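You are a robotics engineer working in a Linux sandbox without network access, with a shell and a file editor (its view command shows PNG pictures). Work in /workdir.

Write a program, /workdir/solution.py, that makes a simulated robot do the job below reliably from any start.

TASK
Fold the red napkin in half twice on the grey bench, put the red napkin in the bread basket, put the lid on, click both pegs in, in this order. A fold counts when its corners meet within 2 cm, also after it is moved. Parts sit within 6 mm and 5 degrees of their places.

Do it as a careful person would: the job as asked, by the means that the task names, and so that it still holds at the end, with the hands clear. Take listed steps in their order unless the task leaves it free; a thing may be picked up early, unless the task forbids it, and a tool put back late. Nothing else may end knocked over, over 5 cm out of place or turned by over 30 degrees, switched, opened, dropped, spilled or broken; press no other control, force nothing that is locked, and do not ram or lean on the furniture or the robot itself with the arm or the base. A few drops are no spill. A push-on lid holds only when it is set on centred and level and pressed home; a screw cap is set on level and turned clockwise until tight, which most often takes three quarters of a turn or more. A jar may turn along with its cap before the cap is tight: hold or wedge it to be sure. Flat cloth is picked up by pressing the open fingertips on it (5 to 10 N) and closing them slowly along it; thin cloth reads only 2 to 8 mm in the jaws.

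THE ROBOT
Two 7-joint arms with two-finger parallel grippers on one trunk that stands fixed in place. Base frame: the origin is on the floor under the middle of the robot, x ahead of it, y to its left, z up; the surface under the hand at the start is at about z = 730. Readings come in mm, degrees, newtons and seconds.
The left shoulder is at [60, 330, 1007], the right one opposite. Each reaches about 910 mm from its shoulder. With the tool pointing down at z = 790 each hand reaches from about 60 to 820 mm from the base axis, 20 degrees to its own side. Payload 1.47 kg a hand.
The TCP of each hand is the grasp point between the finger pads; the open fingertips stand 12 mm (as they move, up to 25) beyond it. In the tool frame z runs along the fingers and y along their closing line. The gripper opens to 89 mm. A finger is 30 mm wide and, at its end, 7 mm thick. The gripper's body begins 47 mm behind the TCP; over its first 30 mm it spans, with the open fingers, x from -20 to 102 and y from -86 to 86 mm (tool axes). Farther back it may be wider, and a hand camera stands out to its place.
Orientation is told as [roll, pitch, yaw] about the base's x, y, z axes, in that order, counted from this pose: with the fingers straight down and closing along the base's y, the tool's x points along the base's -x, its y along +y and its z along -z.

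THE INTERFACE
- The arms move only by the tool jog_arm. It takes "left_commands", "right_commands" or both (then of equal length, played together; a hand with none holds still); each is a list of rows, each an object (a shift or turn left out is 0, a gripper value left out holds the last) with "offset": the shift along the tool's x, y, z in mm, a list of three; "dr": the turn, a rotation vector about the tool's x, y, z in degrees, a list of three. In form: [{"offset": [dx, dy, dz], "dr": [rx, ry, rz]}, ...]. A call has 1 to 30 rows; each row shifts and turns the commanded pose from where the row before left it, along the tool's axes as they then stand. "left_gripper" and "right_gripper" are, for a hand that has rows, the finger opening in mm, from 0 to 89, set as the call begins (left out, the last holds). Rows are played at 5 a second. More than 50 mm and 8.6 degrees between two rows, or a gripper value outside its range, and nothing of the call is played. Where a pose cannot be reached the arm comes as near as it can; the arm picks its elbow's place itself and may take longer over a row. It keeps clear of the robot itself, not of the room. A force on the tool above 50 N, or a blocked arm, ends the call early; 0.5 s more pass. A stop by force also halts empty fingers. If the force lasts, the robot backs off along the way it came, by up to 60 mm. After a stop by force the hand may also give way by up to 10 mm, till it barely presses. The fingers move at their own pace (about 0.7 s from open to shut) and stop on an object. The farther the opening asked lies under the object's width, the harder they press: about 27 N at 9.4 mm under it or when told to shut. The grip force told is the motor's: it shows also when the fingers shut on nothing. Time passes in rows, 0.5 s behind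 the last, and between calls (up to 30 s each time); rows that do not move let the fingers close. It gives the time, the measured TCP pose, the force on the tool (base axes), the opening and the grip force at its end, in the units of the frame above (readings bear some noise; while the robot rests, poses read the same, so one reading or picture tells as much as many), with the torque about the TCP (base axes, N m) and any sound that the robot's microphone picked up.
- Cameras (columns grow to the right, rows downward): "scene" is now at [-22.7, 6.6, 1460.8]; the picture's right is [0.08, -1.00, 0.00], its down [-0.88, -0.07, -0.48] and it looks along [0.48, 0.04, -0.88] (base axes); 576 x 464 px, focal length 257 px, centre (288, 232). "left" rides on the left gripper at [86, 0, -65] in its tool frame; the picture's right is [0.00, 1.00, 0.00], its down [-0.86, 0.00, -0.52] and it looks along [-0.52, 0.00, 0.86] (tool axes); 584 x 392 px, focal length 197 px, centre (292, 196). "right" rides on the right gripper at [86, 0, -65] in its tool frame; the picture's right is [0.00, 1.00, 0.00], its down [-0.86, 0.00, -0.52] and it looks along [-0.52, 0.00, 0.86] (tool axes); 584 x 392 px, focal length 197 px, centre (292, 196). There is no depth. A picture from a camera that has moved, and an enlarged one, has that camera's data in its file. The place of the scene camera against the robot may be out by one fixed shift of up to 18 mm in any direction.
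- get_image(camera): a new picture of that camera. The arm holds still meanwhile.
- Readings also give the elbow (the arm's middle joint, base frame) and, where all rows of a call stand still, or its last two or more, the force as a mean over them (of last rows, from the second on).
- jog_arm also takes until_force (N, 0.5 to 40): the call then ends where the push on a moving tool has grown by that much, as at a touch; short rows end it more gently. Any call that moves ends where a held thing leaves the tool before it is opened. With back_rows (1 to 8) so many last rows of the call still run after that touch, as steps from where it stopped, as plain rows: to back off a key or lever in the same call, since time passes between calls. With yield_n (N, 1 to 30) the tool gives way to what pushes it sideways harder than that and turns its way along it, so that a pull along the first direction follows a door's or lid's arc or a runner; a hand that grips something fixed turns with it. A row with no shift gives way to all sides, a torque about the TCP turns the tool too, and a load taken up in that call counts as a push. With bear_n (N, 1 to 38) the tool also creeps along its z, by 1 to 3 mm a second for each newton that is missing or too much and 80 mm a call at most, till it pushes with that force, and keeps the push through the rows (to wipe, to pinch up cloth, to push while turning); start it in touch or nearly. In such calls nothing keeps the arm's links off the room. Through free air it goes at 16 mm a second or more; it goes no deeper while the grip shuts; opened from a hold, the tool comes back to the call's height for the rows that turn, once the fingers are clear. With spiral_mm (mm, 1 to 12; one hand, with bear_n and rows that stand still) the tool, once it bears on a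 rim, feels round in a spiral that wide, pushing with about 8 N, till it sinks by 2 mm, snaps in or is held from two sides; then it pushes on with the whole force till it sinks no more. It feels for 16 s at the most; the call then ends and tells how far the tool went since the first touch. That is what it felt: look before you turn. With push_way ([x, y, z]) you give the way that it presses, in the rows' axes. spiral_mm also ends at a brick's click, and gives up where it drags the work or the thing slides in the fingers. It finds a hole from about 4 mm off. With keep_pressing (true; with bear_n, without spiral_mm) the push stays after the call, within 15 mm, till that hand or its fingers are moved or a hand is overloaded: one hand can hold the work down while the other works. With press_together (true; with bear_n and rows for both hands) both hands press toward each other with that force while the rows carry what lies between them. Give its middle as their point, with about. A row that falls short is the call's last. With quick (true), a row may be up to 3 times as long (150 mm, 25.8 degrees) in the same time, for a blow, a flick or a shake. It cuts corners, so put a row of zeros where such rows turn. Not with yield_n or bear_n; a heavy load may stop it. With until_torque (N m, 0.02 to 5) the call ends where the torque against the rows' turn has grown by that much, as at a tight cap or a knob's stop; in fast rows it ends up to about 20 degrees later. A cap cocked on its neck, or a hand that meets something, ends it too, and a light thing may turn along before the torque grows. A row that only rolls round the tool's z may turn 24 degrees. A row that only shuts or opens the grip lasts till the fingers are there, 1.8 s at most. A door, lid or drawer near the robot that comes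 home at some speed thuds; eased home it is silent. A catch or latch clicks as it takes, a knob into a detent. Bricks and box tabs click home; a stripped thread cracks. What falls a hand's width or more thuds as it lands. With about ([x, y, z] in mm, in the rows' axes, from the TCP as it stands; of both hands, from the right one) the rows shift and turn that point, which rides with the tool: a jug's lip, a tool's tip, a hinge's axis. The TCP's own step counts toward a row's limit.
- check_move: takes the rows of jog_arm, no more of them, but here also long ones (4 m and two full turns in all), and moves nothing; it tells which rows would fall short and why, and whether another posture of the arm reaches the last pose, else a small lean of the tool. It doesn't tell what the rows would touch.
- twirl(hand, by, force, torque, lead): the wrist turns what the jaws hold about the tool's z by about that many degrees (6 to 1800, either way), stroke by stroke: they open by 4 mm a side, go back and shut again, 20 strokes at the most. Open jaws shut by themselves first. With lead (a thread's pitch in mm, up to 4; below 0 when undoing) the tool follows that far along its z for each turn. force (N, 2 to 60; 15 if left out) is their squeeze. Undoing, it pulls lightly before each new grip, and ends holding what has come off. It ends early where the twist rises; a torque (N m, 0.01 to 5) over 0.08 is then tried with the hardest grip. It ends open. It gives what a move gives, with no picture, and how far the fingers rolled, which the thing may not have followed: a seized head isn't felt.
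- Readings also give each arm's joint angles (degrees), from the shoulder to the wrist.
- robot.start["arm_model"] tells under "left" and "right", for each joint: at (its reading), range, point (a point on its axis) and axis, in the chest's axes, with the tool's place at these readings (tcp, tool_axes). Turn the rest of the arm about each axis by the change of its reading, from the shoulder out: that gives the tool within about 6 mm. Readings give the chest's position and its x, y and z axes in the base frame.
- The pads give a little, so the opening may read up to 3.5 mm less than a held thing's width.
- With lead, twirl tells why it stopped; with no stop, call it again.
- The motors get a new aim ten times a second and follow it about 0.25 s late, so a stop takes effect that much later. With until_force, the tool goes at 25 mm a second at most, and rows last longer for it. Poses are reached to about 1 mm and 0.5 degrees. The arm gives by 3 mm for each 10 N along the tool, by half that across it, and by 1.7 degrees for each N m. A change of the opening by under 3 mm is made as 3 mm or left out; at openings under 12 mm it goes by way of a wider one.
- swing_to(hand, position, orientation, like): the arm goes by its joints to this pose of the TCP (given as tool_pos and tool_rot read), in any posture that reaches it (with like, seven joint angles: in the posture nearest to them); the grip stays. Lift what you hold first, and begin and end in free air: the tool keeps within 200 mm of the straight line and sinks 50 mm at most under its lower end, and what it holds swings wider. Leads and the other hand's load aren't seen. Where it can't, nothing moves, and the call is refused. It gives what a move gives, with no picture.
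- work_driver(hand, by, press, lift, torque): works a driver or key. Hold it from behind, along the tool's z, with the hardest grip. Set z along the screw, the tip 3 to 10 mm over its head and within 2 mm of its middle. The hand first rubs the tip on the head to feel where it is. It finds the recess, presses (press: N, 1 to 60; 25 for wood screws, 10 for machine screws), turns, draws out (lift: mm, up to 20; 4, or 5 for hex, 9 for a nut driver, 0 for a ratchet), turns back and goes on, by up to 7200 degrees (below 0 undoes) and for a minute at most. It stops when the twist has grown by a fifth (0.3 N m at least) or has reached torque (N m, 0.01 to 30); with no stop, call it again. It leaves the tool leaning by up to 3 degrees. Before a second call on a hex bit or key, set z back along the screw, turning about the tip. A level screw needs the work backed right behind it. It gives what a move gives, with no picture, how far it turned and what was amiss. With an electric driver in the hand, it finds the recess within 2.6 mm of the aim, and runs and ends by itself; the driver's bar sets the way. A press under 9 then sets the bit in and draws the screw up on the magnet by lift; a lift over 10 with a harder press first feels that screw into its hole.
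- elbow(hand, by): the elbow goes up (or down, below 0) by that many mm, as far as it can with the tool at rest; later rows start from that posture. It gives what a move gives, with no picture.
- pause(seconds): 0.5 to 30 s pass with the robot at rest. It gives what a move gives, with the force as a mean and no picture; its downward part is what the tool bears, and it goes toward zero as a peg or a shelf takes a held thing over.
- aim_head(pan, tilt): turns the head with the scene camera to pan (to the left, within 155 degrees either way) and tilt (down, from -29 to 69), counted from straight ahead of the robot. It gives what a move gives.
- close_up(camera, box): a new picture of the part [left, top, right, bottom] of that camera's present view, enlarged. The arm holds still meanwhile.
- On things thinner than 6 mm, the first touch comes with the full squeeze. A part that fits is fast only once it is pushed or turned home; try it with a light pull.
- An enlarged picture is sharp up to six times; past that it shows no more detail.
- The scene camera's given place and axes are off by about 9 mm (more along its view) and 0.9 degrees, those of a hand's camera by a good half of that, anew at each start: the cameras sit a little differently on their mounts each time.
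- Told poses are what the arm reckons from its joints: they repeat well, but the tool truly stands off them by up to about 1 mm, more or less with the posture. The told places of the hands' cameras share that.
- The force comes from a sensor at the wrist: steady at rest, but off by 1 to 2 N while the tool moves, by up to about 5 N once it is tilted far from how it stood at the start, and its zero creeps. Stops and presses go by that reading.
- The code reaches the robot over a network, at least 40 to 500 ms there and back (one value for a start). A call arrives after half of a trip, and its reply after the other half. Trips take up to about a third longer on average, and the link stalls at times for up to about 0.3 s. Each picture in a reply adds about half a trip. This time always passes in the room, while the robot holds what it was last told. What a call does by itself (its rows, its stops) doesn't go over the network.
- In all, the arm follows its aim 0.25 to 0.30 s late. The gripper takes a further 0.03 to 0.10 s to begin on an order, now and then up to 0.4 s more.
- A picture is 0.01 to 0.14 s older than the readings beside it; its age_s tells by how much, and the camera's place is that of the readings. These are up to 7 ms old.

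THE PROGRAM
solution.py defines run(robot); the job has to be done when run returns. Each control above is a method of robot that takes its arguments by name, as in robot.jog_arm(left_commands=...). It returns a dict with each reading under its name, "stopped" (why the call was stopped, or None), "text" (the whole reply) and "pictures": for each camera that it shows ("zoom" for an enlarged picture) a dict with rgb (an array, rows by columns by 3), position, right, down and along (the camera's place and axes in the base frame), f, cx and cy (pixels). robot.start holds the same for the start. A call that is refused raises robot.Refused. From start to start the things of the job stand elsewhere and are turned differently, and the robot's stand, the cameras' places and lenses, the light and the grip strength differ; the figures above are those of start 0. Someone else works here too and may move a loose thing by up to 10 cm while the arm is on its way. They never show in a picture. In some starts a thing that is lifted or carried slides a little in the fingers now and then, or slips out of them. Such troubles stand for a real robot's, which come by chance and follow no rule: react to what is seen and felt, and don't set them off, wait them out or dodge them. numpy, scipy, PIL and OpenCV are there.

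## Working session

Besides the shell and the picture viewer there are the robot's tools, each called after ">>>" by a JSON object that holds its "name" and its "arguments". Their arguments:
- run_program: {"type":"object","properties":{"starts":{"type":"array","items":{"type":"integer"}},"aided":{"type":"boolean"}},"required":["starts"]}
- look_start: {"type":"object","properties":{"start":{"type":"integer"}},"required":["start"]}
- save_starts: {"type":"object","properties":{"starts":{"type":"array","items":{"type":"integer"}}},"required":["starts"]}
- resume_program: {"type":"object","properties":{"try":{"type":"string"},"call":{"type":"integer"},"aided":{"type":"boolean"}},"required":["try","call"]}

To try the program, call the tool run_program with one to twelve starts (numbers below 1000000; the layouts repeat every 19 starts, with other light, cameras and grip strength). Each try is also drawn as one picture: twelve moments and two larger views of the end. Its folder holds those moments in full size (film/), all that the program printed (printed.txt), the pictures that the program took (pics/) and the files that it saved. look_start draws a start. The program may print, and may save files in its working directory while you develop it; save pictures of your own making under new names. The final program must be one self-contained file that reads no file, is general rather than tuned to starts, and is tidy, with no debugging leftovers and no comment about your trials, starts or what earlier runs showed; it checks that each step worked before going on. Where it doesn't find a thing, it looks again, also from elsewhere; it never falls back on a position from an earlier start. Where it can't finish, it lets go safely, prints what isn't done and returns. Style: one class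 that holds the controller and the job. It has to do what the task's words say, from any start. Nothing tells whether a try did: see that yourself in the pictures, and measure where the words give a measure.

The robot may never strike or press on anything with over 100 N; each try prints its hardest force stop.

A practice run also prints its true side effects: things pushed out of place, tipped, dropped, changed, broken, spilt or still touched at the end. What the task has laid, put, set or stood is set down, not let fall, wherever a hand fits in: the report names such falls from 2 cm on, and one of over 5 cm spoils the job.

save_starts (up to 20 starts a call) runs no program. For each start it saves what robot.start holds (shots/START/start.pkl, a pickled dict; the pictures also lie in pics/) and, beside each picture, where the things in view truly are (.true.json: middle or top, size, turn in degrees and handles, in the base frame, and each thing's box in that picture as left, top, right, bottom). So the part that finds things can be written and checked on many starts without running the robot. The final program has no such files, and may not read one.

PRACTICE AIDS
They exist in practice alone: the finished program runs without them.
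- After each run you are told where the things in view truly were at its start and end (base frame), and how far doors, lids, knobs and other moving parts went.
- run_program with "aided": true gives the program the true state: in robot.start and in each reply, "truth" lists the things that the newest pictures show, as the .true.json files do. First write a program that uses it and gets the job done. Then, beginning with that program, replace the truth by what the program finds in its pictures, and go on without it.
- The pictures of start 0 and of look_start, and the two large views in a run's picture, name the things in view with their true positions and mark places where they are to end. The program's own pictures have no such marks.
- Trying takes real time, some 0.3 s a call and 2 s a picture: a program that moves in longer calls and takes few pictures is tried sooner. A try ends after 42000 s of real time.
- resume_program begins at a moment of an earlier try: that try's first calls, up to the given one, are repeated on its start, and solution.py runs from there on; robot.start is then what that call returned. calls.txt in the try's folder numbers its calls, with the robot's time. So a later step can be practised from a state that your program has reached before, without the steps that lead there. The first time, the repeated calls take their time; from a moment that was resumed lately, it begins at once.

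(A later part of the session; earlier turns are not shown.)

```bash
cd /workdir; cat src/a_hand.py src/d_control.py
```

```text
# ---------------------------------------------------------------- the hand's shape and reach

def make_pose(tip, yaw, lean=(0, 0, 0)):
    return SimpleNamespace(tip=vec(*tip), yaw=float(yaw), lean=vec(*lean), axes=tool_axes(yaw, lean))


def shifted(pose, shift):
    return make_pose(pose.tip + shift, pose.yaw, pose.lean)


def between(a, b, share):
    return make_pose(a.tip + share * (b.tip - a.tip), a.yaw + share * (b.yaw - a.yaw), a.lean + share * (b.lean - a.lean))


def outward(hand, point):
    return unit(at(point) - at(SHOULDER[hand]))


def hand_for(point):
    return 'left' if point[1] > -70 else 'right'


def wrist_yaw(hand, point, yaw):
    """The same yaw, counted the way that the wrist can roll to it, and its distance from mid range."""
    middle = bearing(outward(hand, point)) + 180
    return middle + wrap(yaw - middle), abs(wrap(yaw - middle))


def overreach(hand, pose):
    """How far beyond the arm's reach a pose lies (below 0: within)."""
    z, arm = pose.axes[:, 2], pose.tip - SHOULDER[hand]
    return norm(arm - WRIST_BACK * z - WRIST_ASIDE * unit(arm - z * (arm @ z))) - ARM_REACH


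def cramp(hand, pose):
    """By how much a pose lies too near to the shoulder (below 0: not)."""
    return -overreach(hand, pose) - ARM_SPAN


def lean_apart(gap):
    """By how many degrees two hands lean away from each other when their tips are so near."""
    return float(np.clip(.25 * (185 - gap), 0, 20))


def fingertips(pose, opening):
    """The corners of both fingertips."""
    corners = [(x, side * y, -tip_rise(opening)) for x in (-PAD_HALF, PAD_HALF) for side in (-1, 1)
               for y in (opening / 2, opening / 2 + 7)]
    return pose.tip + np.array(corners) @ pose.axes.T


def skimming(pose, opening, gap):
    """The pose raised till its lowest fingertip is so far over the level of its tip."""
    return shifted(pose, UP * (gap + pose.tip[2] - fingertips(pose, opening)[:, 2].min()))


def hull(pose, opening):
    """Points on the outside of a hand; the first eight are the fingertips."""
    links = [(x, side * (52 + .39 * opening) * share, z) for x in (-12, 12) for side in (-1, 1)
             for z, share in ((-45, .66), (-70, 1))]
    palm = [(x, y, z) for x in (-24, 34) for y in (-50, 50) for z in range(-72, -180, -25)]
    camera = [(x, y, z) for x, z in ((85, -88), (111, -110), (98, -126)) for y in (-16, 16)]
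    box = [(-56, y, z) for y in (-19, 19) for z in (-105, -126, -147)]
    wrist = [(*((56 if z == -190 else 40) * heading(a)[:2]), z) for a in range(0, 360, 45) for z in range(-190, -330, -22)]
    return np.vstack([fingertips(pose, opening), pose.tip + np.array(links + palm + camera + box + wrist) @ pose.axes.T])


def box_distance(points, centre, yaw, half, rounding=0.):
    """The distance of points from a box that lies on the bench (below 0: inside)."""
    d = (np.asarray(points, float)[..., :2] - centre[:2]) @ np.column_stack([heading(yaw), heading(yaw + 90)])[:2]
    q = abs(d) - vec(*half) + rounding
    return np.linalg.norm(np.maximum(q, 0), axis=-1) + np.minimum(q.max(-1), 0) - rounding


def weave_distance(points, thing):
    return np.minimum(box_distance(points, thing.centre, thing.yaw, (thing.half, thing.half), 35),
                      box_distance(points, thing.centre, thing.yaw, (HOLE_OUT + 14, 17)))


class Job:
    """The controller and the job. A step that goes wrong raises RuntimeError and is tried again."""

    def __init__(self, robot):
        self.robot = robot
        self.state = dict(robot.start)
        self.mount = {}
        self.wall = None
        self.lid = self.basket = self.rack = None
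        self.pegs = []
        self.heap = self.lane = np.zeros((0, 2))
        self.zone = self.entry = self.way = self.last = self.peg_home = None
        self.seats = []
        self.folds = self.passes = self.area = self.redone = self.flips = self.mishaps = 0
        self.stowed = self.peg_ready = self.snapped = False
        self.lost = True
        self.taken = {}
        self.chance = np.random.default_rng(0)

    # ------------------------------------------------------------ moving

    def pose(self, hand):
        axes = Rotation.from_euler('xyz', self.state[hand + '_tool_rot'], degrees=True).as_matrix() @ TOOL_DOWN
        tip = vec(*self.state[hand + '_tool_pos']) + TIP * axes[:, 2]
        yaw, lean = yaw_and_lean(axes)
        rolled = bearing(outward(hand, tip)) + 180 + SIDE[hand] * self.state[hand + '_joint angles'][6]
        return make_pose(tip, rolled + wrap(yaw - rolled), lean)

    def opening(self, hand):
        return self.state[hand + '_opening']

    def holding(self, hand):
        return self.opening(hand) > 1 and self.state[hand + '_finger_force'] > 10

    def force(self, hand):
        return vec(*self.state[hand + '_ft_force'])

    def wall_overlap(self, pose, opening):
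        """How far a hand would stand in the safety margin of the wall and its sill (below 0: clear)."""
        if self.wall is None:
            return 0.
        points = hull(pose, opening)
        limit = np.clip(.35 * (SILL_LOW - points[:, 2]) - SILL_OUT - 10, -SILL_OUT - 10, -5)
        return float(np.max(points[:, 0] - self.wall - limit))

    def aim(self, hand, tip, yaw, opening=0, uneven=40.):
        """A pose at tip that leans as little as reach and wall allow, and at most by uneven toward one finger."""
        pose, closing = make_pose(tip, wrist_yaw(hand, tip, yaw)[0]), heading(yaw + 90)
        for _ in range(60):
            if overreach(hand, pose) > 0:
                lean = pose.lean + outward(hand, tip)
            elif self.wall_overlap(pose, opening) > 0:
                lean = pose.lean + vec(1, 0, 0)
            elif cramp(hand, pose) > 0 and norm(pose.lean) < 20:
                lean = pose.lean - outward(hand, tip)
            else:
                break
            lean -= closing * (lean @ closing - np.clip(lean @ closing, -uneven, uneven))
            pose = make_pose(tip, pose.yaw, lean * min(1, 40 / max(norm(lean), 1)))
        return pose

    def strain(self, hand, pose, opening, but=()):
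        """What speaks against a pose: 0 if it is upright, in easy reach and clear of everything."""
        points = hull(pose, opening)
        low = points[points[:, 2] < BENCH_Z + 62]
        room = self.clearance(low, but).min() if len(low) else 99
        roll = wrist_yaw(hand, pose.tip, pose.yaw)[1]
        beyond = max(overreach(hand, pose), self.wall_overlap(pose, opening), BENCH_Z + 6 - points[8:, 2].min())
        return (.5 * norm(pose.lean) + 6 * max(0, 6 - room) + max(0, roll - 150) + .5 * max(0, cramp(hand, pose) - 20)
                + 100 * (roll > 170) + 100 * (beyond > 3))

    def hover(self, hand, pose, height, opening):
        """A pose over the given one, drawn toward the robot as far as reach and wall ask."""
        pose = shifted(pose, UP * height)
        while overreach(hand, pose) > 0:
            pose = shifted(pose, -3 * outward(hand, pose.tip))
        return shifted(pose, vec(-max(0, self.wall_overlap(pose, opening)), 0, 0))

    def jog(self, rows, grip=None, limit=False, **options):
        """Play rows for one or both hands. Gives the reason of a stop; one by overload counts as a fault, unless limit."""
        arguments = {hand + '_commands': hand_rows for hand, hand_rows in rows.items()}
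        for hand in rows if grip is not None else ():
            arguments[hand + '_gripper'] = float(grip[hand] if isinstance(grip, dict) else grip)
            if arguments[hand + '_gripper'] > self.opening(hand):
                self.taken.pop(hand, None)
        self.state.update(self.robot.jog_arm(**arguments, **options))
        stopped = self.state['stopped'] or ''
        self.snapped |= any(line.startswith('heard') and 'snap' in line for line in self.state['text'].splitlines())
        if not limit and ('blocked' in stopped or 'passed its limit' in stopped):
            raise RuntimeError(stopped)
        return stopped

    def hold(self, hands, rows=1, grip=None, **options):
        """Stand still, while the fingers move or the hands bear down."""
        return self.jog({hand: [{'offset': [0, 0, 0]}] * rows for hand in hands}, grip, **options)

    def track(self, start, end, count, opening):
        """So many steps from pose to pose, which give way to the wall."""
        poses = [between(start, end, k / count) for k in range(count + 1)]
        overlaps = [self.wall_overlap(pose, opening) for pose in poses]
        return [shifted(pose, vec(min(0, max(0, overlaps[0], overlaps[-1]) - overlap), 0, 0)) for pose, overlap in zip(poses, overlaps)]

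    def move(self, ways, step=45., grip=None, settle=0, **options):
        """Take one or both hands through their poses together. Gives the reason of a stop, if any."""
        ways = {hand: [self.pose(hand)] + (way if isinstance(way, list) else [way]) for hand, way in ways.items()}
        rows = {hand: [] for hand in ways}
        for leg in range(len(next(iter(ways.values()))) - 1):
            ends = {hand: way[leg:leg + 2] for hand, way in ways.items()}
            count = 1 + int(max(max(norm(b.tip - a.tip) / step, np.hypot(b.yaw - a.yaw, norm(b.lean - a.lean)) / 8)
                                for a, b in ends.values()))
            while True:
                tracks = {hand: self.track(a, b, count, self.opening(hand)) for hand, (a, b) in ends.items()}
                if all(norm(q.tip - p.tip) < 45.5 for poses in tracks.values() for p, q in zip(poses, poses[1:])):
                    break
                count += 1
            for hand, poses in tracks.items():
                for p, q in zip(poses, poses[1:]):
                    shift = q.tip - p.tip - TIP * (q.axes[:, 2] - p.axes[:, 2])
                    turn = Rotation.from_matrix(p.axes.T @ q.axes).as_rotvec()
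                    rows[hand].append({'offset': (p.axes.T @ shift).tolist(), 'dr': np.degrees(turn).tolist()})
        rows = {hand: hand_rows + [{'offset': [0, 0, 0]}] * settle for hand, hand_rows in rows.items()}
        for first in range(0, len(next(iter(rows.values()))), 30):
            stopped = self.jog({hand: hand_rows[first:first + 30] for hand, hand_rows in rows.items()}, grip, **options)
            if stopped:
                return stopped
        return ''

    def go(self, ways, step=45., grip=None, settle=0, within=8.):
        """Move, and make sure that the hands arrive."""
        goals = {hand: way[-1] if isinstance(way, list) else way for hand, way in ways.items()}
        for _ in range(3):
            stopped = self.move(ways, step, grip, settle)
            if not stopped and all(norm(self.pose(hand).tip - goal.tip) < within for hand, goal in goals.items()):
                return
            if any(hand in self.taken and self.opening(hand) < .6 for hand in goals):
                raise RuntimeError('something slipped out of a hand')
            ways = self.remaining(ways) if stopped else goals
        raise RuntimeError('a hand does not get to its place')

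    def remaining(self, ways):
        """What is left of the ways after a stop."""
        hand, way = next(iter(ways.items()))
        if not isinstance(way, list):
            return ways
        tip = self.pose(hand).tip
        detours = [norm(tip - a.tip) + norm(b.tip - tip) - norm(b.tip - a.tip) for a, b in zip(way, way[1:])]
        passed = next((k + 1 for k, detour in enumerate(detours) if detour < 2), 0)
        return {hand: way[passed:] for hand, way in ways.items()}

    def route(self, hand, goal, opening, height=110.):
        """The way up from the bench, across, and down to a pose."""
        start = self.pose(hand)
        return [self.hover(hand, pose, max(0, BENCH_Z + height - pose.tip[2]), opening) for pose in (start, goal)] + [goal]

    def travel(self, goals, grip=None, height=110., settle=0):
        """Bring hands to their poses over the things on the bench."""
        widest = {hand: max(self.opening(hand), (grip[hand] if isinstance(grip, dict) else grip) or 0) for hand in goals}
        self.go({hand: self.route(hand, goal, widest[hand], height) for hand, goal in goals.items()}, grip=grip, settle=settle)

    def rest_pose(self, hand):
        return make_pose((400, SIDE[hand] * 440, 1010), 180 + SIDE[hand] * 90)

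    def rest(self, *hands):
        """Bring hands out of the way, each to its own side."""
        goals = {hand: self.rest_pose(hand) for hand in hands}
        goals = {hand: goal for hand, goal in goals.items() if norm(self.pose(hand).tip - goal.tip) > 20}
        if goals:
            self.travel(goals)

    def make_room(self, hand, point):
        """Send the other hand away if it stands near where this one is to work."""
        other = HANDS[hand == 'left']
        if SIDE[hand] * (min(point[1], self.pose(hand).tip[1], key=lambda y: SIDE[hand] * y) - self.pose(other).tip[1]) < 330:
            self.rest(other)

    def straighten(self, hand):
        """Give an arm its plain elbow-up posture, high over the bench."""
        now = self.pose(hand)
        place = vec(380, SIDE[hand] * 330, 1080)
        self.go({hand: [make_pose((min(now.tip[0], 450), now.tip[1], max(now.tip[2], 1000)), now.yaw, now.lean),
                        make_pose(place, now.yaw)]}, within=40.)
        self.state.update(self.robot.swing_to(hand=hand, position=(place + UP * TIP).tolist(),
                                              orientation=[0, 0, 180 + SIDE[hand] * 20], like=[5, -10, 0, 120, 0, 70, 0]))

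    def ease_arms(self):
        """Straighten an arm whose joints have wandered far from the plain posture."""
        for hand in HANDS:
            joints = self.state[hand + '_joint angles']
            if max(abs(joints[k]) for k in (0, 2, 4)) > 70 or joints[5] < 0:
                self.make_room(hand, vec(380, SIDE[hand] * 330, 0))
                self.straighten(hand)

    # ------------------------------------------------------------ looking

    def picture(self, hand, centre=None, half=None):
        """A picture by a hand's camera; with centre and half, enlarged to that part of the bench."""
        if centre is None:
            return make_view(self.robot.get_image(camera=hand)['pictures'][hand], self.mount[hand])
        pose, lens = self.pose(hand), self.lens[hand]
        camera = SimpleNamespace(place=pose.tip + pose.axes @ CAMERA_PLACE, axes=pose.axes @ CAMERA_AXES, f=lens.f, centre=lens.centre)
        uv = project(camera, [centre + half * heading(a) for a in range(0, 360, 30)])
        size = vec(*lens.rgb.shape[1::-1])
        low, high = np.clip(uv.min(0), 0, size), np.clip(uv.max(0), 0, size)
        span = size * np.clip(((high - low) / size).max(), 1 / 6, 1)
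        low = np.clip((low + high - span) / 2, 0, size - span)
        reply = self.robot.close_up(camera=hand, box=[int(round(v)) for v in (*low, *(low + span))])
        return make_view(reply['pictures']['zoom'], self.mount[hand])

    def viewpoint(self, hand, centre, distance, yaw=None, pitch=13.):
        """A pose that has the camera so far over centre, or as near to that as is safe."""
        yaw = 180 + SIDE[hand] * 90 if yaw is None else yaw
        for back in range(0, 200, 8):
            lean = vec(.15 * min(back, 110), 0, 0) - heading(yaw) * pitch
            tip = centre + vec(-back, 0, distance) - tool_axes(yaw, lean) @ CAMERA_PLACE
            pose = make_pose(tip, wrist_yaw(hand, tip, yaw)[0], lean)
            if max(overreach(hand, pose), self.wall_overlap(pose, 89)) <= 0:
                break
        return self.hover(hand, pose, 0, 89)

    def look(self, hand, centre, half, distance, yaw=None, pitch=13., grip=None):
        goal = self.viewpoint(hand, centre, distance, yaw, pitch)
        self.make_room(hand, goal.tip)
        self.travel({hand: goal}, grip, settle=2)
        return self.picture(hand, centre, half)

    def calibrate(self):
        """Find how each hand camera truly sits, from the open fingers in its picture."""
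        self.lens = {hand: make_view(self.robot.get_image(camera=hand)['pictures'][hand]) for hand in HANDS}
        if min(self.opening(hand) for hand in HANDS) < 88:
            self.hold(HANDS, 4, grip=89)
        for hand in HANDS:
            (u, v), f, fits = self.lens[hand].centre, self.lens[hand].f, []
            for _ in range(5):
                box = [int(u - .68 * f), int(v - .08 * f), int(u + .68 * f), int(v + .83 * f)]
                fits.append(fit_mount(make_view(self.robot.close_up(camera=hand, box=box)['pictures']['zoom']), self.opening(hand)))
                if fits[-1][1] < .3:
                    break
                self.go({hand: shifted(self.pose(hand), vec(-25, SIDE[hand] * 40, 10))}, settle=2)
            mount, miss = min(fits, key=lambda fit: fit[1])
            self.mount[hand] = mount if miss < .5 else np.zeros(6)

    def bench_grid(self, step=2.):
        return make_grid((self.wall - BENCH_DEPTH / 2, 0), (BENCH_DEPTH / 2 - 4, BENCH_HALF + 120), step)

    def survey(self, shift):
        """Map the bench from high above: wall, lid, basket, rack, pegs and napkin."""
        high = lambda hand, y: make_pose((440 + shift, y + shift, 1130), 180 + SIDE[hand] * 90)
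        self.travel({'left': high('left', 540), 'right': high('right', -400)}, settle=2)
        views = [self.picture(hand) for hand in HANDS]
        self.travel({'left': high('left', 130)}, settle=2)
        views.append(self.picture('left'))
        self.wall = self.wall or find_wall(views)
        if self.wall is None:
            raise RuntimeError('the far edge of the bench is not seen')
        grid = self.bench_grid()
        self.note_weaves(views, grid)
        racks = [(view, rack) for view in views for rack in find_racks(view, grid, (self.lid, self.basket))]
        if racks and not self.rack:
            self.rack = min(racks, key=lambda pair: norm(at(pair[0].place) - pair[1].centre))[1]
        self.pegs = []
        for view in views:
            self.note_pegs(view, grid, forget=False)
        self.heap = max((find_napkin(view, grid) for view in views), key=len)

    def note_weaves(self, views, grid):
        """Enter the lid and the basket in the map."""
        sightings = [(view, weave) for view in views for weave in find_weave(view, grid)]
        sightings.sort(key=lambda pair: (not pair[1].whole, norm(at(pair[0].place) - pair[1].centre)))
        found = {}
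        for view, weave in sightings:
            if all(norm(weave.centre - other.centre) > 150 for other in found.values()):
                weave.knob = find_knob(view, weave.centre, 150)
                found.setdefault('basket' if weave.knob is None else 'lid', weave)
        if 'lid' not in found or not ('basket' in found or self.basket):
            raise RuntimeError('the lid or the basket is not seen')
        if 'basket' in found:
            self.basket = SimpleNamespace(**vars(found['basket']), half=123., level=BLOCK_TOP, hole=BASKET_HOLE, holes=[])
        covered = norm(found['lid'].centre - self.basket.centre) < 150
        self.lid = SimpleNamespace(**vars(found['lid']), half=129., level=TAB_TOP + BLOCK_TOP * covered, hole=LID_HOLE, holes=[])
        if not covered:
            self.locate('right', self.basket)
            self.locate(hand_for(self.lid.centre), self.lid)

    def note_pegs(self, view, grid, forget=True):
        """Enter the pegs that a picture shows in the map, and strike out those that it shows to be gone."""
        found = [peg for peg in find_pegs(view, grid) if self.wall - BENCH_DEPTH < peg.centre[0] < self.wall
                 and all(norm(lift_to(view, peg.centre, PEG_TOP - 6) - at(hole, PEG_TOP - 6)) > 20 for hole in self.seats)]
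        if forget:
            shown = ndimage.binary_erosion(top_view(view, grid)[1], iterations=int(12 / grid.step)).astype(float)
            self.pegs = [peg for peg in self.pegs if not sample(grid, shown, [peg.centre], 0)[0]]
        for peg in found:
            twins = [other for other in self.pegs if norm(other.centre - peg.centre) < 18]
            if peg.whole or not twins:
                self.pegs = [other for other in self.pegs if all(other is not twin for twin in twins)] + [peg]
        return found

    def locate(self, hand, thing):
        """Measure the lid or the basket by its two holes. Gives whether they are seen."""
        for shift in ((0, 0, 0), (30, 0, 0), (-30, 30, 0)):
            view = self.look(hand, at(thing.centre + shift, thing.level), 195, 390)
            pair = find_hole_pair(view, thing.centre, thing.level, thing.hole)
            if pair:
                vars(thing).update(vars(pair))
                return True
            weaves = find_weave(self.picture(hand), make_grid(thing.centre, 300, 2.))
            if weaves:
                thing.centre = min((weave.centre for weave in weaves), key=lambda centre: norm(centre - thing.centre))
        return False

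    def clearance(self, points, but=()):
        """The distance of points from the things on the bench."""
        distances = [weave_distance(points, thing) for thing in (self.lid, self.basket) if all(thing is not b for b in but)]
        distances += [box_distance(points, peg.centre, bearing(peg.way), (PEG_LENGTH / 2, PEG_RADIUS), 5)
                      for peg in self.pegs if all(peg is not b for b in but)]
        if self.rack:
            distances.append(box_distance(points, self.rack.centre, self.rack.yaw, (46, 17)))
        return np.min(distances, 0)

    def free_spot(self, hands, room, cost, but=(), edge=None, back=110.):
        """The cheapest place within easy reach that has so much room around it, or None."""
        xy = self.bench_grid(5.).xy.reshape(-1, 2)
        fits = (self.clearance(xy, but) > room) & (xy[:, 0] > self.wall - BENCH_DEPTH + (edge or room))
        fits &= (xy[:, 0] < self.wall - back) & (abs(xy[:, 1]) < BENCH_HALF - (edge or room) * .6)
        for hand in hands:
            fits &= abs(np.linalg.norm(xy - SHOULDER[hand][:2], axis=1) - 450) < 225
        for taken in (self.heap, self.lane):
            if len(taken):
                fits[fits] = spatial.cKDTree(taken).query(xy[fits])[0] > room
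        return at(xy[fits][np.argmin(cost(xy[fits]))]) if fits.any() else None
```

```bash
cd /workdir; diff src_v6/f_cloth.py src/f_cloth.py; diff src_v6/g_job.py src/g_job.py; diff src_v6/a_geometry.py src/a_geometry.py; cat dev/debug.py dev/m2.py; cat res.sh lg.sh
```

```text
130,131c130,132
<         places = [hold.place if hold.inward is None else hold.place + (10 + inset) * hold.corner * hold.way + inset * hold.inward
<                   for hold in holds]
---
>         margins = [hold.margin and max(hold.margin, 10 + inset) for hold in holds]
>         places = [hold.place if hold.inward is None else hold.place + margin * hold.way + inset * hold.inward
>                   for hold, margin in zip(holds, margins)]
136c137
<         for flipped in [()] + [('left',), ('right',)] * (gap > 225) + [HANDS] * (gap > 290):
---
>         for flipped in [()] + [('left',), ('right',)] * (gap > 225) + [HANDS] * (gap > 262):
148c149
<             spare = sum(10 + inset if hold.corner else 17 for hold in holds)
---
>             spare = sum(margin or 17 for margin in margins)
178c179
<         near = self.wall - BENCH_DEPTH + (20 + inset if grip.edge and gap > 270 else 150)
---
>         near = self.wall - BENCH_DEPTH + (20 + inset if grip.edge and gap > 250 else 150)
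186,189c187,191
<             stations.append({hand: self.hover(hand, between(stations[0][hand], lifted[hand], share), 0, 0) for hand in HANDS})
<             apart = stations[-1]['left'].tip - stations[-1]['right'].tip
<             for hand in HANDS:
<                 stations[-1][hand].tip += SIDE[hand] * (gap * unit(apart) - apart) / 2
---
>             poses = {hand: between(stations[0][hand], lifted[hand], share) for hand in HANDS}
>             apart = poses['left'].tip - poses['right'].tip
>             poses = {hand: shifted(pose, SIDE[hand] * (gap * unit(apart) - apart) / 2) for hand, pose in poses.items()}
>             back = max((self.hover(hand, pose, 0, 0).tip - pose.tip for hand, pose in poses.items()), key=norm)
>             stations.append({hand: self.hover(hand, shifted(pose, back), 0, 0) for hand, pose in poses.items()})
201c203
<         self.fresh = True
---
>         self.last = 'spread'
222,231c224,232
<         """How high the spread napkin's corner that points along out stands, judged by a second, slanting look."""
<         tip = farthest(napkin, out)
<         over = tip - 210 * out
<         hand = hand_for(over)
<         yaw = min((bearing(out) + 90, bearing(out) - 90), key=lambda yaw: wrist_yaw(hand, over, yaw)[1])
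<         self.make_room(hand, over + vec(0, -SIDE[hand] * 100, 0))
<         self.travel({hand: self.viewpoint(hand, over, 190, yaw, 20.)}, settle=2)
<         view = self.picture(hand, tip, 80)
<         slanted = map_napkin(view, make_grid(tip - 25 * out, 90, 1.2))
<         if slanted is None:
---
>         """How far the spread napkin's corner that points along out is curled up and in, judged from aslant and from above."""
>         tip, looks = farthest(napkin, out), []
>         hand = hand_for(tip - 105 * out)
>         yaw = min((bearing(out) + 90, bearing(out) - 90), key=lambda yaw: wrist_yaw(hand, tip - 105 * out, yaw)[1])
>         for over, pitch in ((tip - 210 * out, 20.), (tip - 20 * out, 10.)):
>             self.make_room(hand, over + vec(0, -SIDE[hand] * 100, 0))
>             self.travel({hand: self.viewpoint(hand, over, 190, yaw, pitch)}, settle=2)
>             looks.append(map_napkin(self.picture(hand, tip - 25 * out, 95), make_grid(tip - 40 * out, 110, 1.2)))
>         if not all(looks):
233,234c234,251
<         slopes = [(tip - place) @ out / (place[2] - BENCH_Z) for place in (view.place, napkin.seen_from)]
<         return 2 + (farthest(slanted, out) - tip) @ out / (slopes[0] - slopes[1])
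---
>         slanted, upright = ((tip - look.seen_from) @ out / (look.seen_from[2] - BENCH_Z) for look in looks)
>         height = (farthest(looks[0], out) - farthest(looks[1], out)) @ out / (slanted - upright)
>         lack = max(0, corner_lack(looks[1], out) + height * upright - 2)
>         return float(np.hypot(2 + height, lack) + max(0, lack - 2 - height))
> 
>     def plough(self, corner, out):
>         """Hold the napkin down with one hand, and with the other, leant like a wedge, turn out a corner that lies folded back."""
>         hand, other = HANDS if out[1] > 0 else HANDS[::-1]
>         square = 180 + SIDE[hand] * 90
>         yaw = square + wrap(bearing(out) + 90 - square, 180)
>         first, last = (skimming(self.cloth_pose(hand, corner + along * out, yaw, [35 * out]), 0, 4) for along in (-70, 8))
>         anchor = skimming(self.cloth_pose(other, corner - 330 * out, square + 180, [15 * out]), 0, 4)
>         self.travel({hand: shifted(first, UP * 20), other: shifted(anchor, UP * 20)}, grip=0, height=90.)
>         self.go({hand: first, other: anchor}, step=8.)
>         self.hold([other], 4, bear_n=20, keep_pressing=True)
>         self.move({hand: last}, step=7.)
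>         self.go({hand: self.hover(hand, self.pose(hand), 50, 0) for hand in HANDS}, within=25.)
>         self.last = 'plough'
288a306,311
>     def unpinch(self, height):
>         """Set down the ridge that the right hand holds so high, and spread it again."""
>         self.move({'right': shifted(self.pose('right'), -UP * height)}, step=4., until_force=6)
>         self.hold(['right'], 2, bear_n=10)
>         self.hold(['right'], 4, grip=RIDGE, bear_n=10)
> 
295,297c318
<             self.move({'right': shifted(self.pose('right'), -UP * 12)}, step=4., until_force=6)
<             self.hold(['right'], 2, bear_n=10)
<             self.hold(['right'], 4, grip=RIDGE, bear_n=10)
---
>             self.unpinch(12)
303,304c324,325
<         A pinch takes both layers only where they are joined. So the right hand pinches the fold and draws
<         it aside, which raises a ridge in both layers, and the left hand closes on the open end of that ridge.
---
>         A pinch takes both layers only where they are joined. So the right hand pinches the fold and draws it
>         aside, which raises a ridge in both layers, and the left hand follows astride its open end and closes on it.
313,317c334,337
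<         eased = make_pose(poses['right'].tip + UP * 15, poses['right'].yaw, poses['right'].lean - 8 * way)
<         self.go({'right': [eased, shifted(eased, -DRAW * way)]}, step=10.)
<         poses = {hand: shifted(pose, -DRAW * way) for hand, pose in poses.items()}
<         self.travel({'left': skimming(poses['left'], 0, 40)}, grip=RIDGE, height=90.)
<         self.go({'left': skimming(poses['left'], 0, 10)}, step=12., settle=1)
---
>         raised = {'left': skimming(poses['left'], 0, 10),
>                   'right': make_pose(poses['right'].tip + UP * 15, poses['right'].yaw, poses['right'].lean - 8 * way)}
>         self.travel({'left': shifted(raised['left'], UP * 30)}, grip=RIDGE, height=90.)
>         self.go({hand: [pose, shifted(pose, -DRAW * way)] for hand, pose in raised.items()}, step=10., settle=1)
319,320c339,342
<         self.taken.update(poses)
<         if not 3. < self.opening('left') < 8:
---
>         poses = {hand: shifted(pose, -DRAW * way) for hand, pose in poses.items()}
>         if not 2. < self.opening('left') < 8:
>             self.let_go('left', RIDGE)
>             self.unpinch(15)
321a344
>         self.taken.update(poses)
327c350
<         """Push all layers at the napkin's edge up against the inner finger, which stands still at pose.
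---
>         """Push the napkin's edge in till all layers arch up, and close on that arch at pose.
329c352
<         The hand tilts as it closes, so that the outer finger stays on the bench. A poor hold is spread again.
---
>         Meanwhile the inner finger stands still on the napkin, and the hand tilts so that the outer one is on the bench.
331,336c354,360
<         def posed(width):
<             tilt = np.degrees(np.arcsin(STACK / (max(width, 24) + 7)))
<             return make_pose(pose.tip + (outward_by + max(width, 6) / 2) * out, pose.yaw, pose.lean - tilt * out)
< 
<         def slide(width, step):
<             goal = posed(width)
---
>         def tilted(width):
>             tilt = np.degrees(np.arcsin(STACK / (width + 7)))
>             return make_pose(pose.tip + (width - ARCH) / 2 * out, pose.yaw, pose.lean - tilt * out)
> 
>         self.press({'right': tilted(SCOOP + 6)}, SCOOP + 6, 12)
>         for width in (ARCH + 14, ARCH):
>             goal = tilted(width)
338,350c362,369
<             self.move({'right': goal}, step, width, settle=1, bear_n=12)
< 
<         for outward_by in (0, 4, -3):
<             self.press({'right': posed(SCOOP + 6 - outward_by)}, SCOOP + 6 - outward_by, 12)
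<             for width, step in ((38, 10.), (26, 10.), (0, 3.)):
<                 slide(width, step)
<             self.move({'right': shifted(self.pose('right'), UP * 12)}, settle=1)
<             if 3.9 < self.opening('right') < 9.5:
<                 self.taken['right'] = posed(0)
<                 return
<             self.move({'right': shifted(self.pose('right'), -UP * 12)}, step=4., until_force=6)
<             slide(SCOOP + 6, 5.)
<         raise RuntimeError('not all layers of the napkin were caught')
---
>             self.move({'right': goal}, 10., width, settle=1, bear_n=12)
>         self.move({'right': skimming(pose, ARCH, 5.7)}, settle=1)
>         self.hold(['right'], 1, grip=0)
>         self.taken['right'] = pose
>         self.move({'right': shifted(self.pose('right'), UP * 12)}, settle=1)
>         if not 3.5 < self.opening('right') < 9.5:
>             self.unpinch(14)
>             raise RuntimeError('not all layers of the napkin were caught')
355c374
<         out, arm, basket = -across(way), sizes[1] / 2 - SCOOP, self.basket.centre
---
>         out, arm, basket = -across(way), sizes[1] / 2 - SCOOP + ARCH / 2, self.basket.centre
364c383
<                  ((-185, 85, 0), (-110, 95, 0), (-40, 75, 0), (30, 50, 5), (78, 25, 10), (66, 10, 10))]
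---
>                  ((-185, 85, 0), (-110, 95, 0), (-40, 75, 0), (25, 50, 5), (68, 25, 10), (56, 10, 10))]
33c33,34
<         middles, area, fresh, self.fresh = find_middle_line(napkin), napkin.area / NAPKIN ** 2, self.fresh, False
---
>         middles, ear, area = find_middle_line(napkin), find_dog_ear(napkin), napkin.area / NAPKIN ** 2
>         last, self.last = self.last, None
36c37
<             curled = next((out for out, most in ((top, 11), (-top, 14)) if self.curl(napkin, out) > most + 2 * self.flips), None)
---
>             curled = next((out for out, most in ((top, 9), (-top, 11)) if self.curl(napkin, out) > most + 1.5 * self.flips), None)
42,43c43,44
<                 self.spread(napkin, curled, flip=True)
<         elif fresh and area > .6:
---
>                 self.spread(napkin, -curled, flip=True)
>         elif last == 'spread' and area > .6:
44a46,49
>         elif ear and last == 'plough':
>             self.spread(napkin, -ear[1], flip=True)
>         elif ear:
>             self.plough(*ear)
73c78,81
<         self.press_peg(index)
---
>         proud = self.press_peg(index)
>         if not (self.snapped and proud < 4 or self.pull_peg(index) and proud < 2):
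>             raise RuntimeError('the peg does not click in')
>         self.snapped = False
33c33
< FIRST_FOLD, RIDGE, DRAW, SCOOP, STACK = 60., 47., 50., 44., 2.3
---
> FIRST_FOLD, RIDGE, DRAW, SCOOP, ARCH, STACK, LIMP_MARGIN = 60., 47., 50., 66., 46., 2.3, 48.


import os, builtins, time, pickle, traceback, glob
_log = open('log.txt', 'a', buffering=1)
np.set_printoptions(suppress=True, linewidth=200, precision=1)
def log(*a): builtins.print(*a, file=_log)
class Proxy:
    def __init__(s, robot): s.r = robot; s.start = robot.start; s.Refused = robot.Refused; s.n = 0; s.t = 0; s.truth = robot.start.get('truth'); s.job = None
    def __getattr__(s, name):
        f = getattr(s.r, name)
        def call(**kw):
            import sys
            fr = sys._getframe(1); names = []
            while fr and len(names) < 7:
                if fr.f_code.co_name not in ('_hd', '_pl', '_mv', '_pt', 'p', '_sm', '_cu', '_sp', 'jog', 'move', 'go', 'run', 'attempt', '_pic', '_ch', '_pi', '_vn', '_hg', '_wk', 'work', 'both', 'main', '<module>', '<dictcomp>', '<listcomp>', '<lambda>') and fr.f_code.co_filename.endswith('solution.py'): names.append(fr.f_code.co_name)
                fr = fr.f_back
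            t = time.time(); o = f(**kw); s.n += 1; s.t = o.get('time_s', s.t)
            if o.get('truth'): s.truth = o['truth']
            txt = f"#{s.n} {s.t:.1f} r{time.time()-t:.1f} {'/'.join(names[::-1][-4:])} {name[:4]} " + ' '.join(f'{k}={v if not isinstance(v, list) or "commands" not in k else len(v)}'.replace('_commands', '').replace('_gripper', 'G') for k, v in kw.items())
            for h in HANDS:
                if h + '_commands' in kw or kw.get('hand') == h:
                    R = Rotation.from_euler('xyz', o[h + '_tool_rot'], degrees=True).as_matrix() @ TOOL_DOWN; y, l = yaw_and_lean(R)
                    txt += f"\n      {h[0]} {np.array(o[h+'_tool_pos'])+TIP*R[:,2]} y{y:.0f} l{l[:2].round()} F{o[h+'_ft_force']}{o[h+'_torque'] if 'bear_n' in kw else ''} o{o[h+'_opening']}/{o[h+'_finger_force']:.0f} J{np.round(o[h+'_joint angles']).astype(int).tolist()}"
            if name not in ('close_up', 'get_image'):
                for l in o['text'].split('\n'):
                    if l and not l.startswith(('time_s', 'left_', 'right_', 'chest', 'head', 'left joints allow', 'right joints allow')): txt += '\n      > ' + l[:260]
            else:
                s.last = o
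            log(txt)
            return o
        return call
def mark(job, tag):
    d = {k: v for k, v in vars(job).items() if k not in ('robot', 'state', '_view')}
    pickle.dump(d, open(f'state_{tag}.pkl', 'wb')); log('MARK', tag, 'call', job.robot.n, 't', job.robot.t)
def restore(job, path):
    vars(job).update(pickle.load(open(path, 'rb')))
    if 'left_tool_pos' not in job.state: job.state.update(job.robot.pause(seconds=.5))
def start_no(): return int(os.getcwd().split('start')[-1].split('_')[0])
def truth(job, name):
    return [t for t in job.robot.truth or [] if t['name'] == name and 'centre' in t]
def run(robot):
    job = Job(Proxy(robot))
    try: main(job)
    except Exception as e:
        log(traceback.format_exc()); builtins.print('ERR', str(e)[:80])

_looks = []
def keep(job, tag, view=None, **more):
    """save the newest picture with truth"""
    view = view or job._view; t = [t for t in job.robot.truth or [] if t['name'] == 'red napkin']; t = t[0] if t else None
    v = SimpleNamespace(**vars(view)); v.rgb = cv2.imencode('.png', view.rgb[:, :, ::-1])[1]
    _looks.append(dict(tag=tag, view=v, truth=t, call=job.robot.n, t=job.robot.t, zone=job.zone, **more)); pickle.dump(_looks, open('looks.pkl', 'wb'))
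    if t:
        Q = np.array(t['own_corners']); d = lambda a, b: int(norm(Q[a] - Q[b]))
        log('RES', tag, 'call', job.robot.n, 't', round(job.robot.t), 'sides', d(0, 1), d(1, 2), d(2, 3), d(3, 0), 'diag', d(0, 2), d(1, 3), 'open', t['lies_open'], 'top', t['top_z'] - 730)
    else: log('RES', tag, 'call', job.robot.n, 't', round(job.robot.t))
_picture = Job.picture
def _pic(job, *a, **k):
    job._view = _picture(job, *a, **k); return job._view
Job.picture = _pic
_choose = Job.choose_holds
def _ch(job, *a):
    g, way = _choose(job, *a)
    if g is None: log('RES NO HOLDS'); return g, way
    poses = g.poses; log('RES holds', g.askew, way, [(p.tip[:2].round(), round(p.yaw), p.lean[:2].round()) for p in poses.values()])
    if _looks: _looks[-1]['spots'] = list(poses.values()); pickle.dump(_looks, open('looks.pkl', 'wb'))
    return g, way
Job.choose_holds = _ch

def own(job):
    job.robot.get_image(camera='scene'); t = truth(job, 'red napkin')
    return np.array(t[0]['own_corners']) if t else None
def where(job, tag):
    Q = own(job)
    if Q is not None:
        t = truth(job, 'red napkin')[0]
        log('RES', tag, (Q - [0, 0, 730]).astype(int).tolist(), 'max', int(spatial.distance.pdist(Q).max()), 'open', t['lies_open'], 'top', t['top_z'] - 730, 'op', job.opening('left'), job.opening('right'))
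    return Q

_pinch = Job.pinch
def _pi(job, poses, *a):
    try: _pinch(job, poses, *a)
    finally:
        log('RES op', [job.opening(h) for h in poses])
        if getattr(job, 'verbose', 0): where(job, 'pinched'); tips(job, 'pinched', list(poses))
Job.pinch = _pi

_tips = []
def tips(job, tag, hands=('right',)):
    for h in hands:
        L = job.lens[h]; (u, v), f = L.centre, L.f
        rgb = job.robot.close_up(camera=h, box=[int(u - .5 * f), int(v - .1 * f), int(u + .5 * f), int(v + .57 * f)])['pictures']['zoom']['rgb']
        im = np.ascontiguousarray(np.asarray(rgb)[:, :, ::-1]); cv2.putText(im, f'{tag} {h[0]} {job.opening(h)}', (4, 22), 0, .8, (0, 255, 255), 2)
        _tips.append(im); cv2.imwrite('tip_%02d.png' % len(_tips), im)
T0 = time.time()
def print(*a): log('RES PRINT', *a); builtins.print(*a)
class Enough(Exception): pass
JOB = None
def true_err(folds):
    t = truth(JOB, 'red napkin')
    if not t: return -1
    D = spatial.distance.squareform(spatial.distance.pdist(np.array(t[0]['own_corners'])))
    return np.sort(D, 1)[:, 1].max() if folds == 1 else D.max()
_fold_miss = fold_miss
def fold_miss(napkin, way, folds):
    m = _fold_miss(napkin, way, folds); kind = 'stowed' if getattr(JOB, '_in', 0) else ('half', 'quarter')[folds - 1]
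    keep(JOB, kind, basket=JOB.basket, way=way); JOB.folds = folds; mark(JOB, kind + str(JOB.robot.n)); JOB.folds = 0
    log('RES ===', kind, 'true', int(true_err(folds)), 'seen', round(min(m, 99))); return m
_stowed = Job.stowed_miss
def _sm(job):
    job._in = 1
    try: return _stowed(job)
    finally: job._in = 0
Job.stowed_miss = _sm
_curl = Job.curl
def _cu(job, nap, out):
    t = truth(job, 'red napkin'); mark(job, 'flat%d' % job.robot.n); h = _curl(job, nap, out); keep(job, 'curl', out=out)
    if t:
        Q = np.array(t[0]['own_corners']); k = int(np.argmax(Q @ out)); log('RES === curl', 'c%d' % k, 'true', Q[k, 2] - 730, 'seen', round(h), 'dir', round(bearing(out)))
    return h
Job.curl = _cu
_view_napkin = Job.view_napkin
def _vn(job):
    if time.time() - T0 > LIMIT * 60 and job.folds == 0: raise Enough()
    nap = _view_napkin(job); keep(job, 'p%d' % job.passes + {'spread': '', 'plough': 'g', None: 's'}[job.last] if not job.folds else 'f%d' % job.folds); return nap
Job.view_napkin = _vn
_spread = Job.spread
def _sp(job, nap, *a, **k):
    if k.get('top_only') or k.get('flip'): log('RES', 'TOP' if k.get('top_only') else 'FLIP')
    return _spread(job, nap, *a, **k)
Job.spread = _sp
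_hanging = Job.hanging
def _hg(job):
    where(job, 'hanging'); _hanging(job)
Job.hanging = _hg
_hold = Job.hold
def _hd(job, hands, rows=1, grip=None, **k):
    import sys
    ridge = sys._getframe(1).f_code.co_name == 'fold_again'
    if ridge: tips(job, 'open', ['left'])
    r = _hold(job, hands, rows, grip, **k)
    if ridge: tips(job, 'ridge', ['left']); log('RES === ridge', job.opening('right'), job.opening('left'))
    return r
Job.hold = _hd
_move = Job.move
def _mv(job, *a, **k):
    import sys
    name = sys._getframe(1).f_code.co_name; r = _move(job, *a, **k)
    if name == 'scoop' and k == {'settle': 1}:
        tips(job, 'scoop'); log('RES === scoop', job.opening('right'))
    return r
Job.move = _mv
_plough = Job.plough
def _pl(job, *a):
    log('RES PLOUGH'); mark(job, 'ear%d' % job.robot.n); return _plough(job, *a)
Job.plough = _pl
_work = Job.work
def _wk(job, *a):
    ok = _work(job, *a); mark(job, 'part%d' % job.robot.n); log('RES part', ok, 'min', round((time.time() - T0) / 60)); return ok
Job.work = _wk
LIMIT = 60
def main(job):
    global JOB
    JOB = job; job.run()
#!/bin/bash
# res.sh RUN : one line a start
for d in runs/$1*; do echo -n "${d##*start}: "; grep "RES\|Error" $d/log.txt | grep -v "holds\|RES op\|cleared\|zone\|log(\|hanging\|RES half\|RES quarter\|RES stowed\|RES f[123]\|RES curl" | sed 's/RES //; s/call [0-9]* t [0-9]* sides.*open//; s/ top \([0-9]*\).0//; s/stopped in //; s/PRINT Trying again: /!/; s/=== //; s/call [0-9]* t [0-9]*//' | cut -c1-50 | tr -s ' ' | uniq | tr '\n' '|'; echo; done
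#!/bin/bash
# compact log: lg.sh DIR [from-pattern]
grep -v "^#[0-9]* [0-9.]* r[0-9.]* [a-z_/]* \(clos\|get_\)" $1/log.txt | sed 's/ J\[.*//; s/; the commanded pose.*//; s/stopped in row/row/; s/the force on the tool changed by as much as was asked/touch/; s/ r[0-9]*\.[0-9] / /; s/main\///; s/jog_ //; s/l\[ *-\?0\. *-\?0\.\] //' | tr -s ' ' | awk '/^ /{printf "%s", $0; next}{printf "\n%s", $0}' | cut -c1-${2:-230}
```

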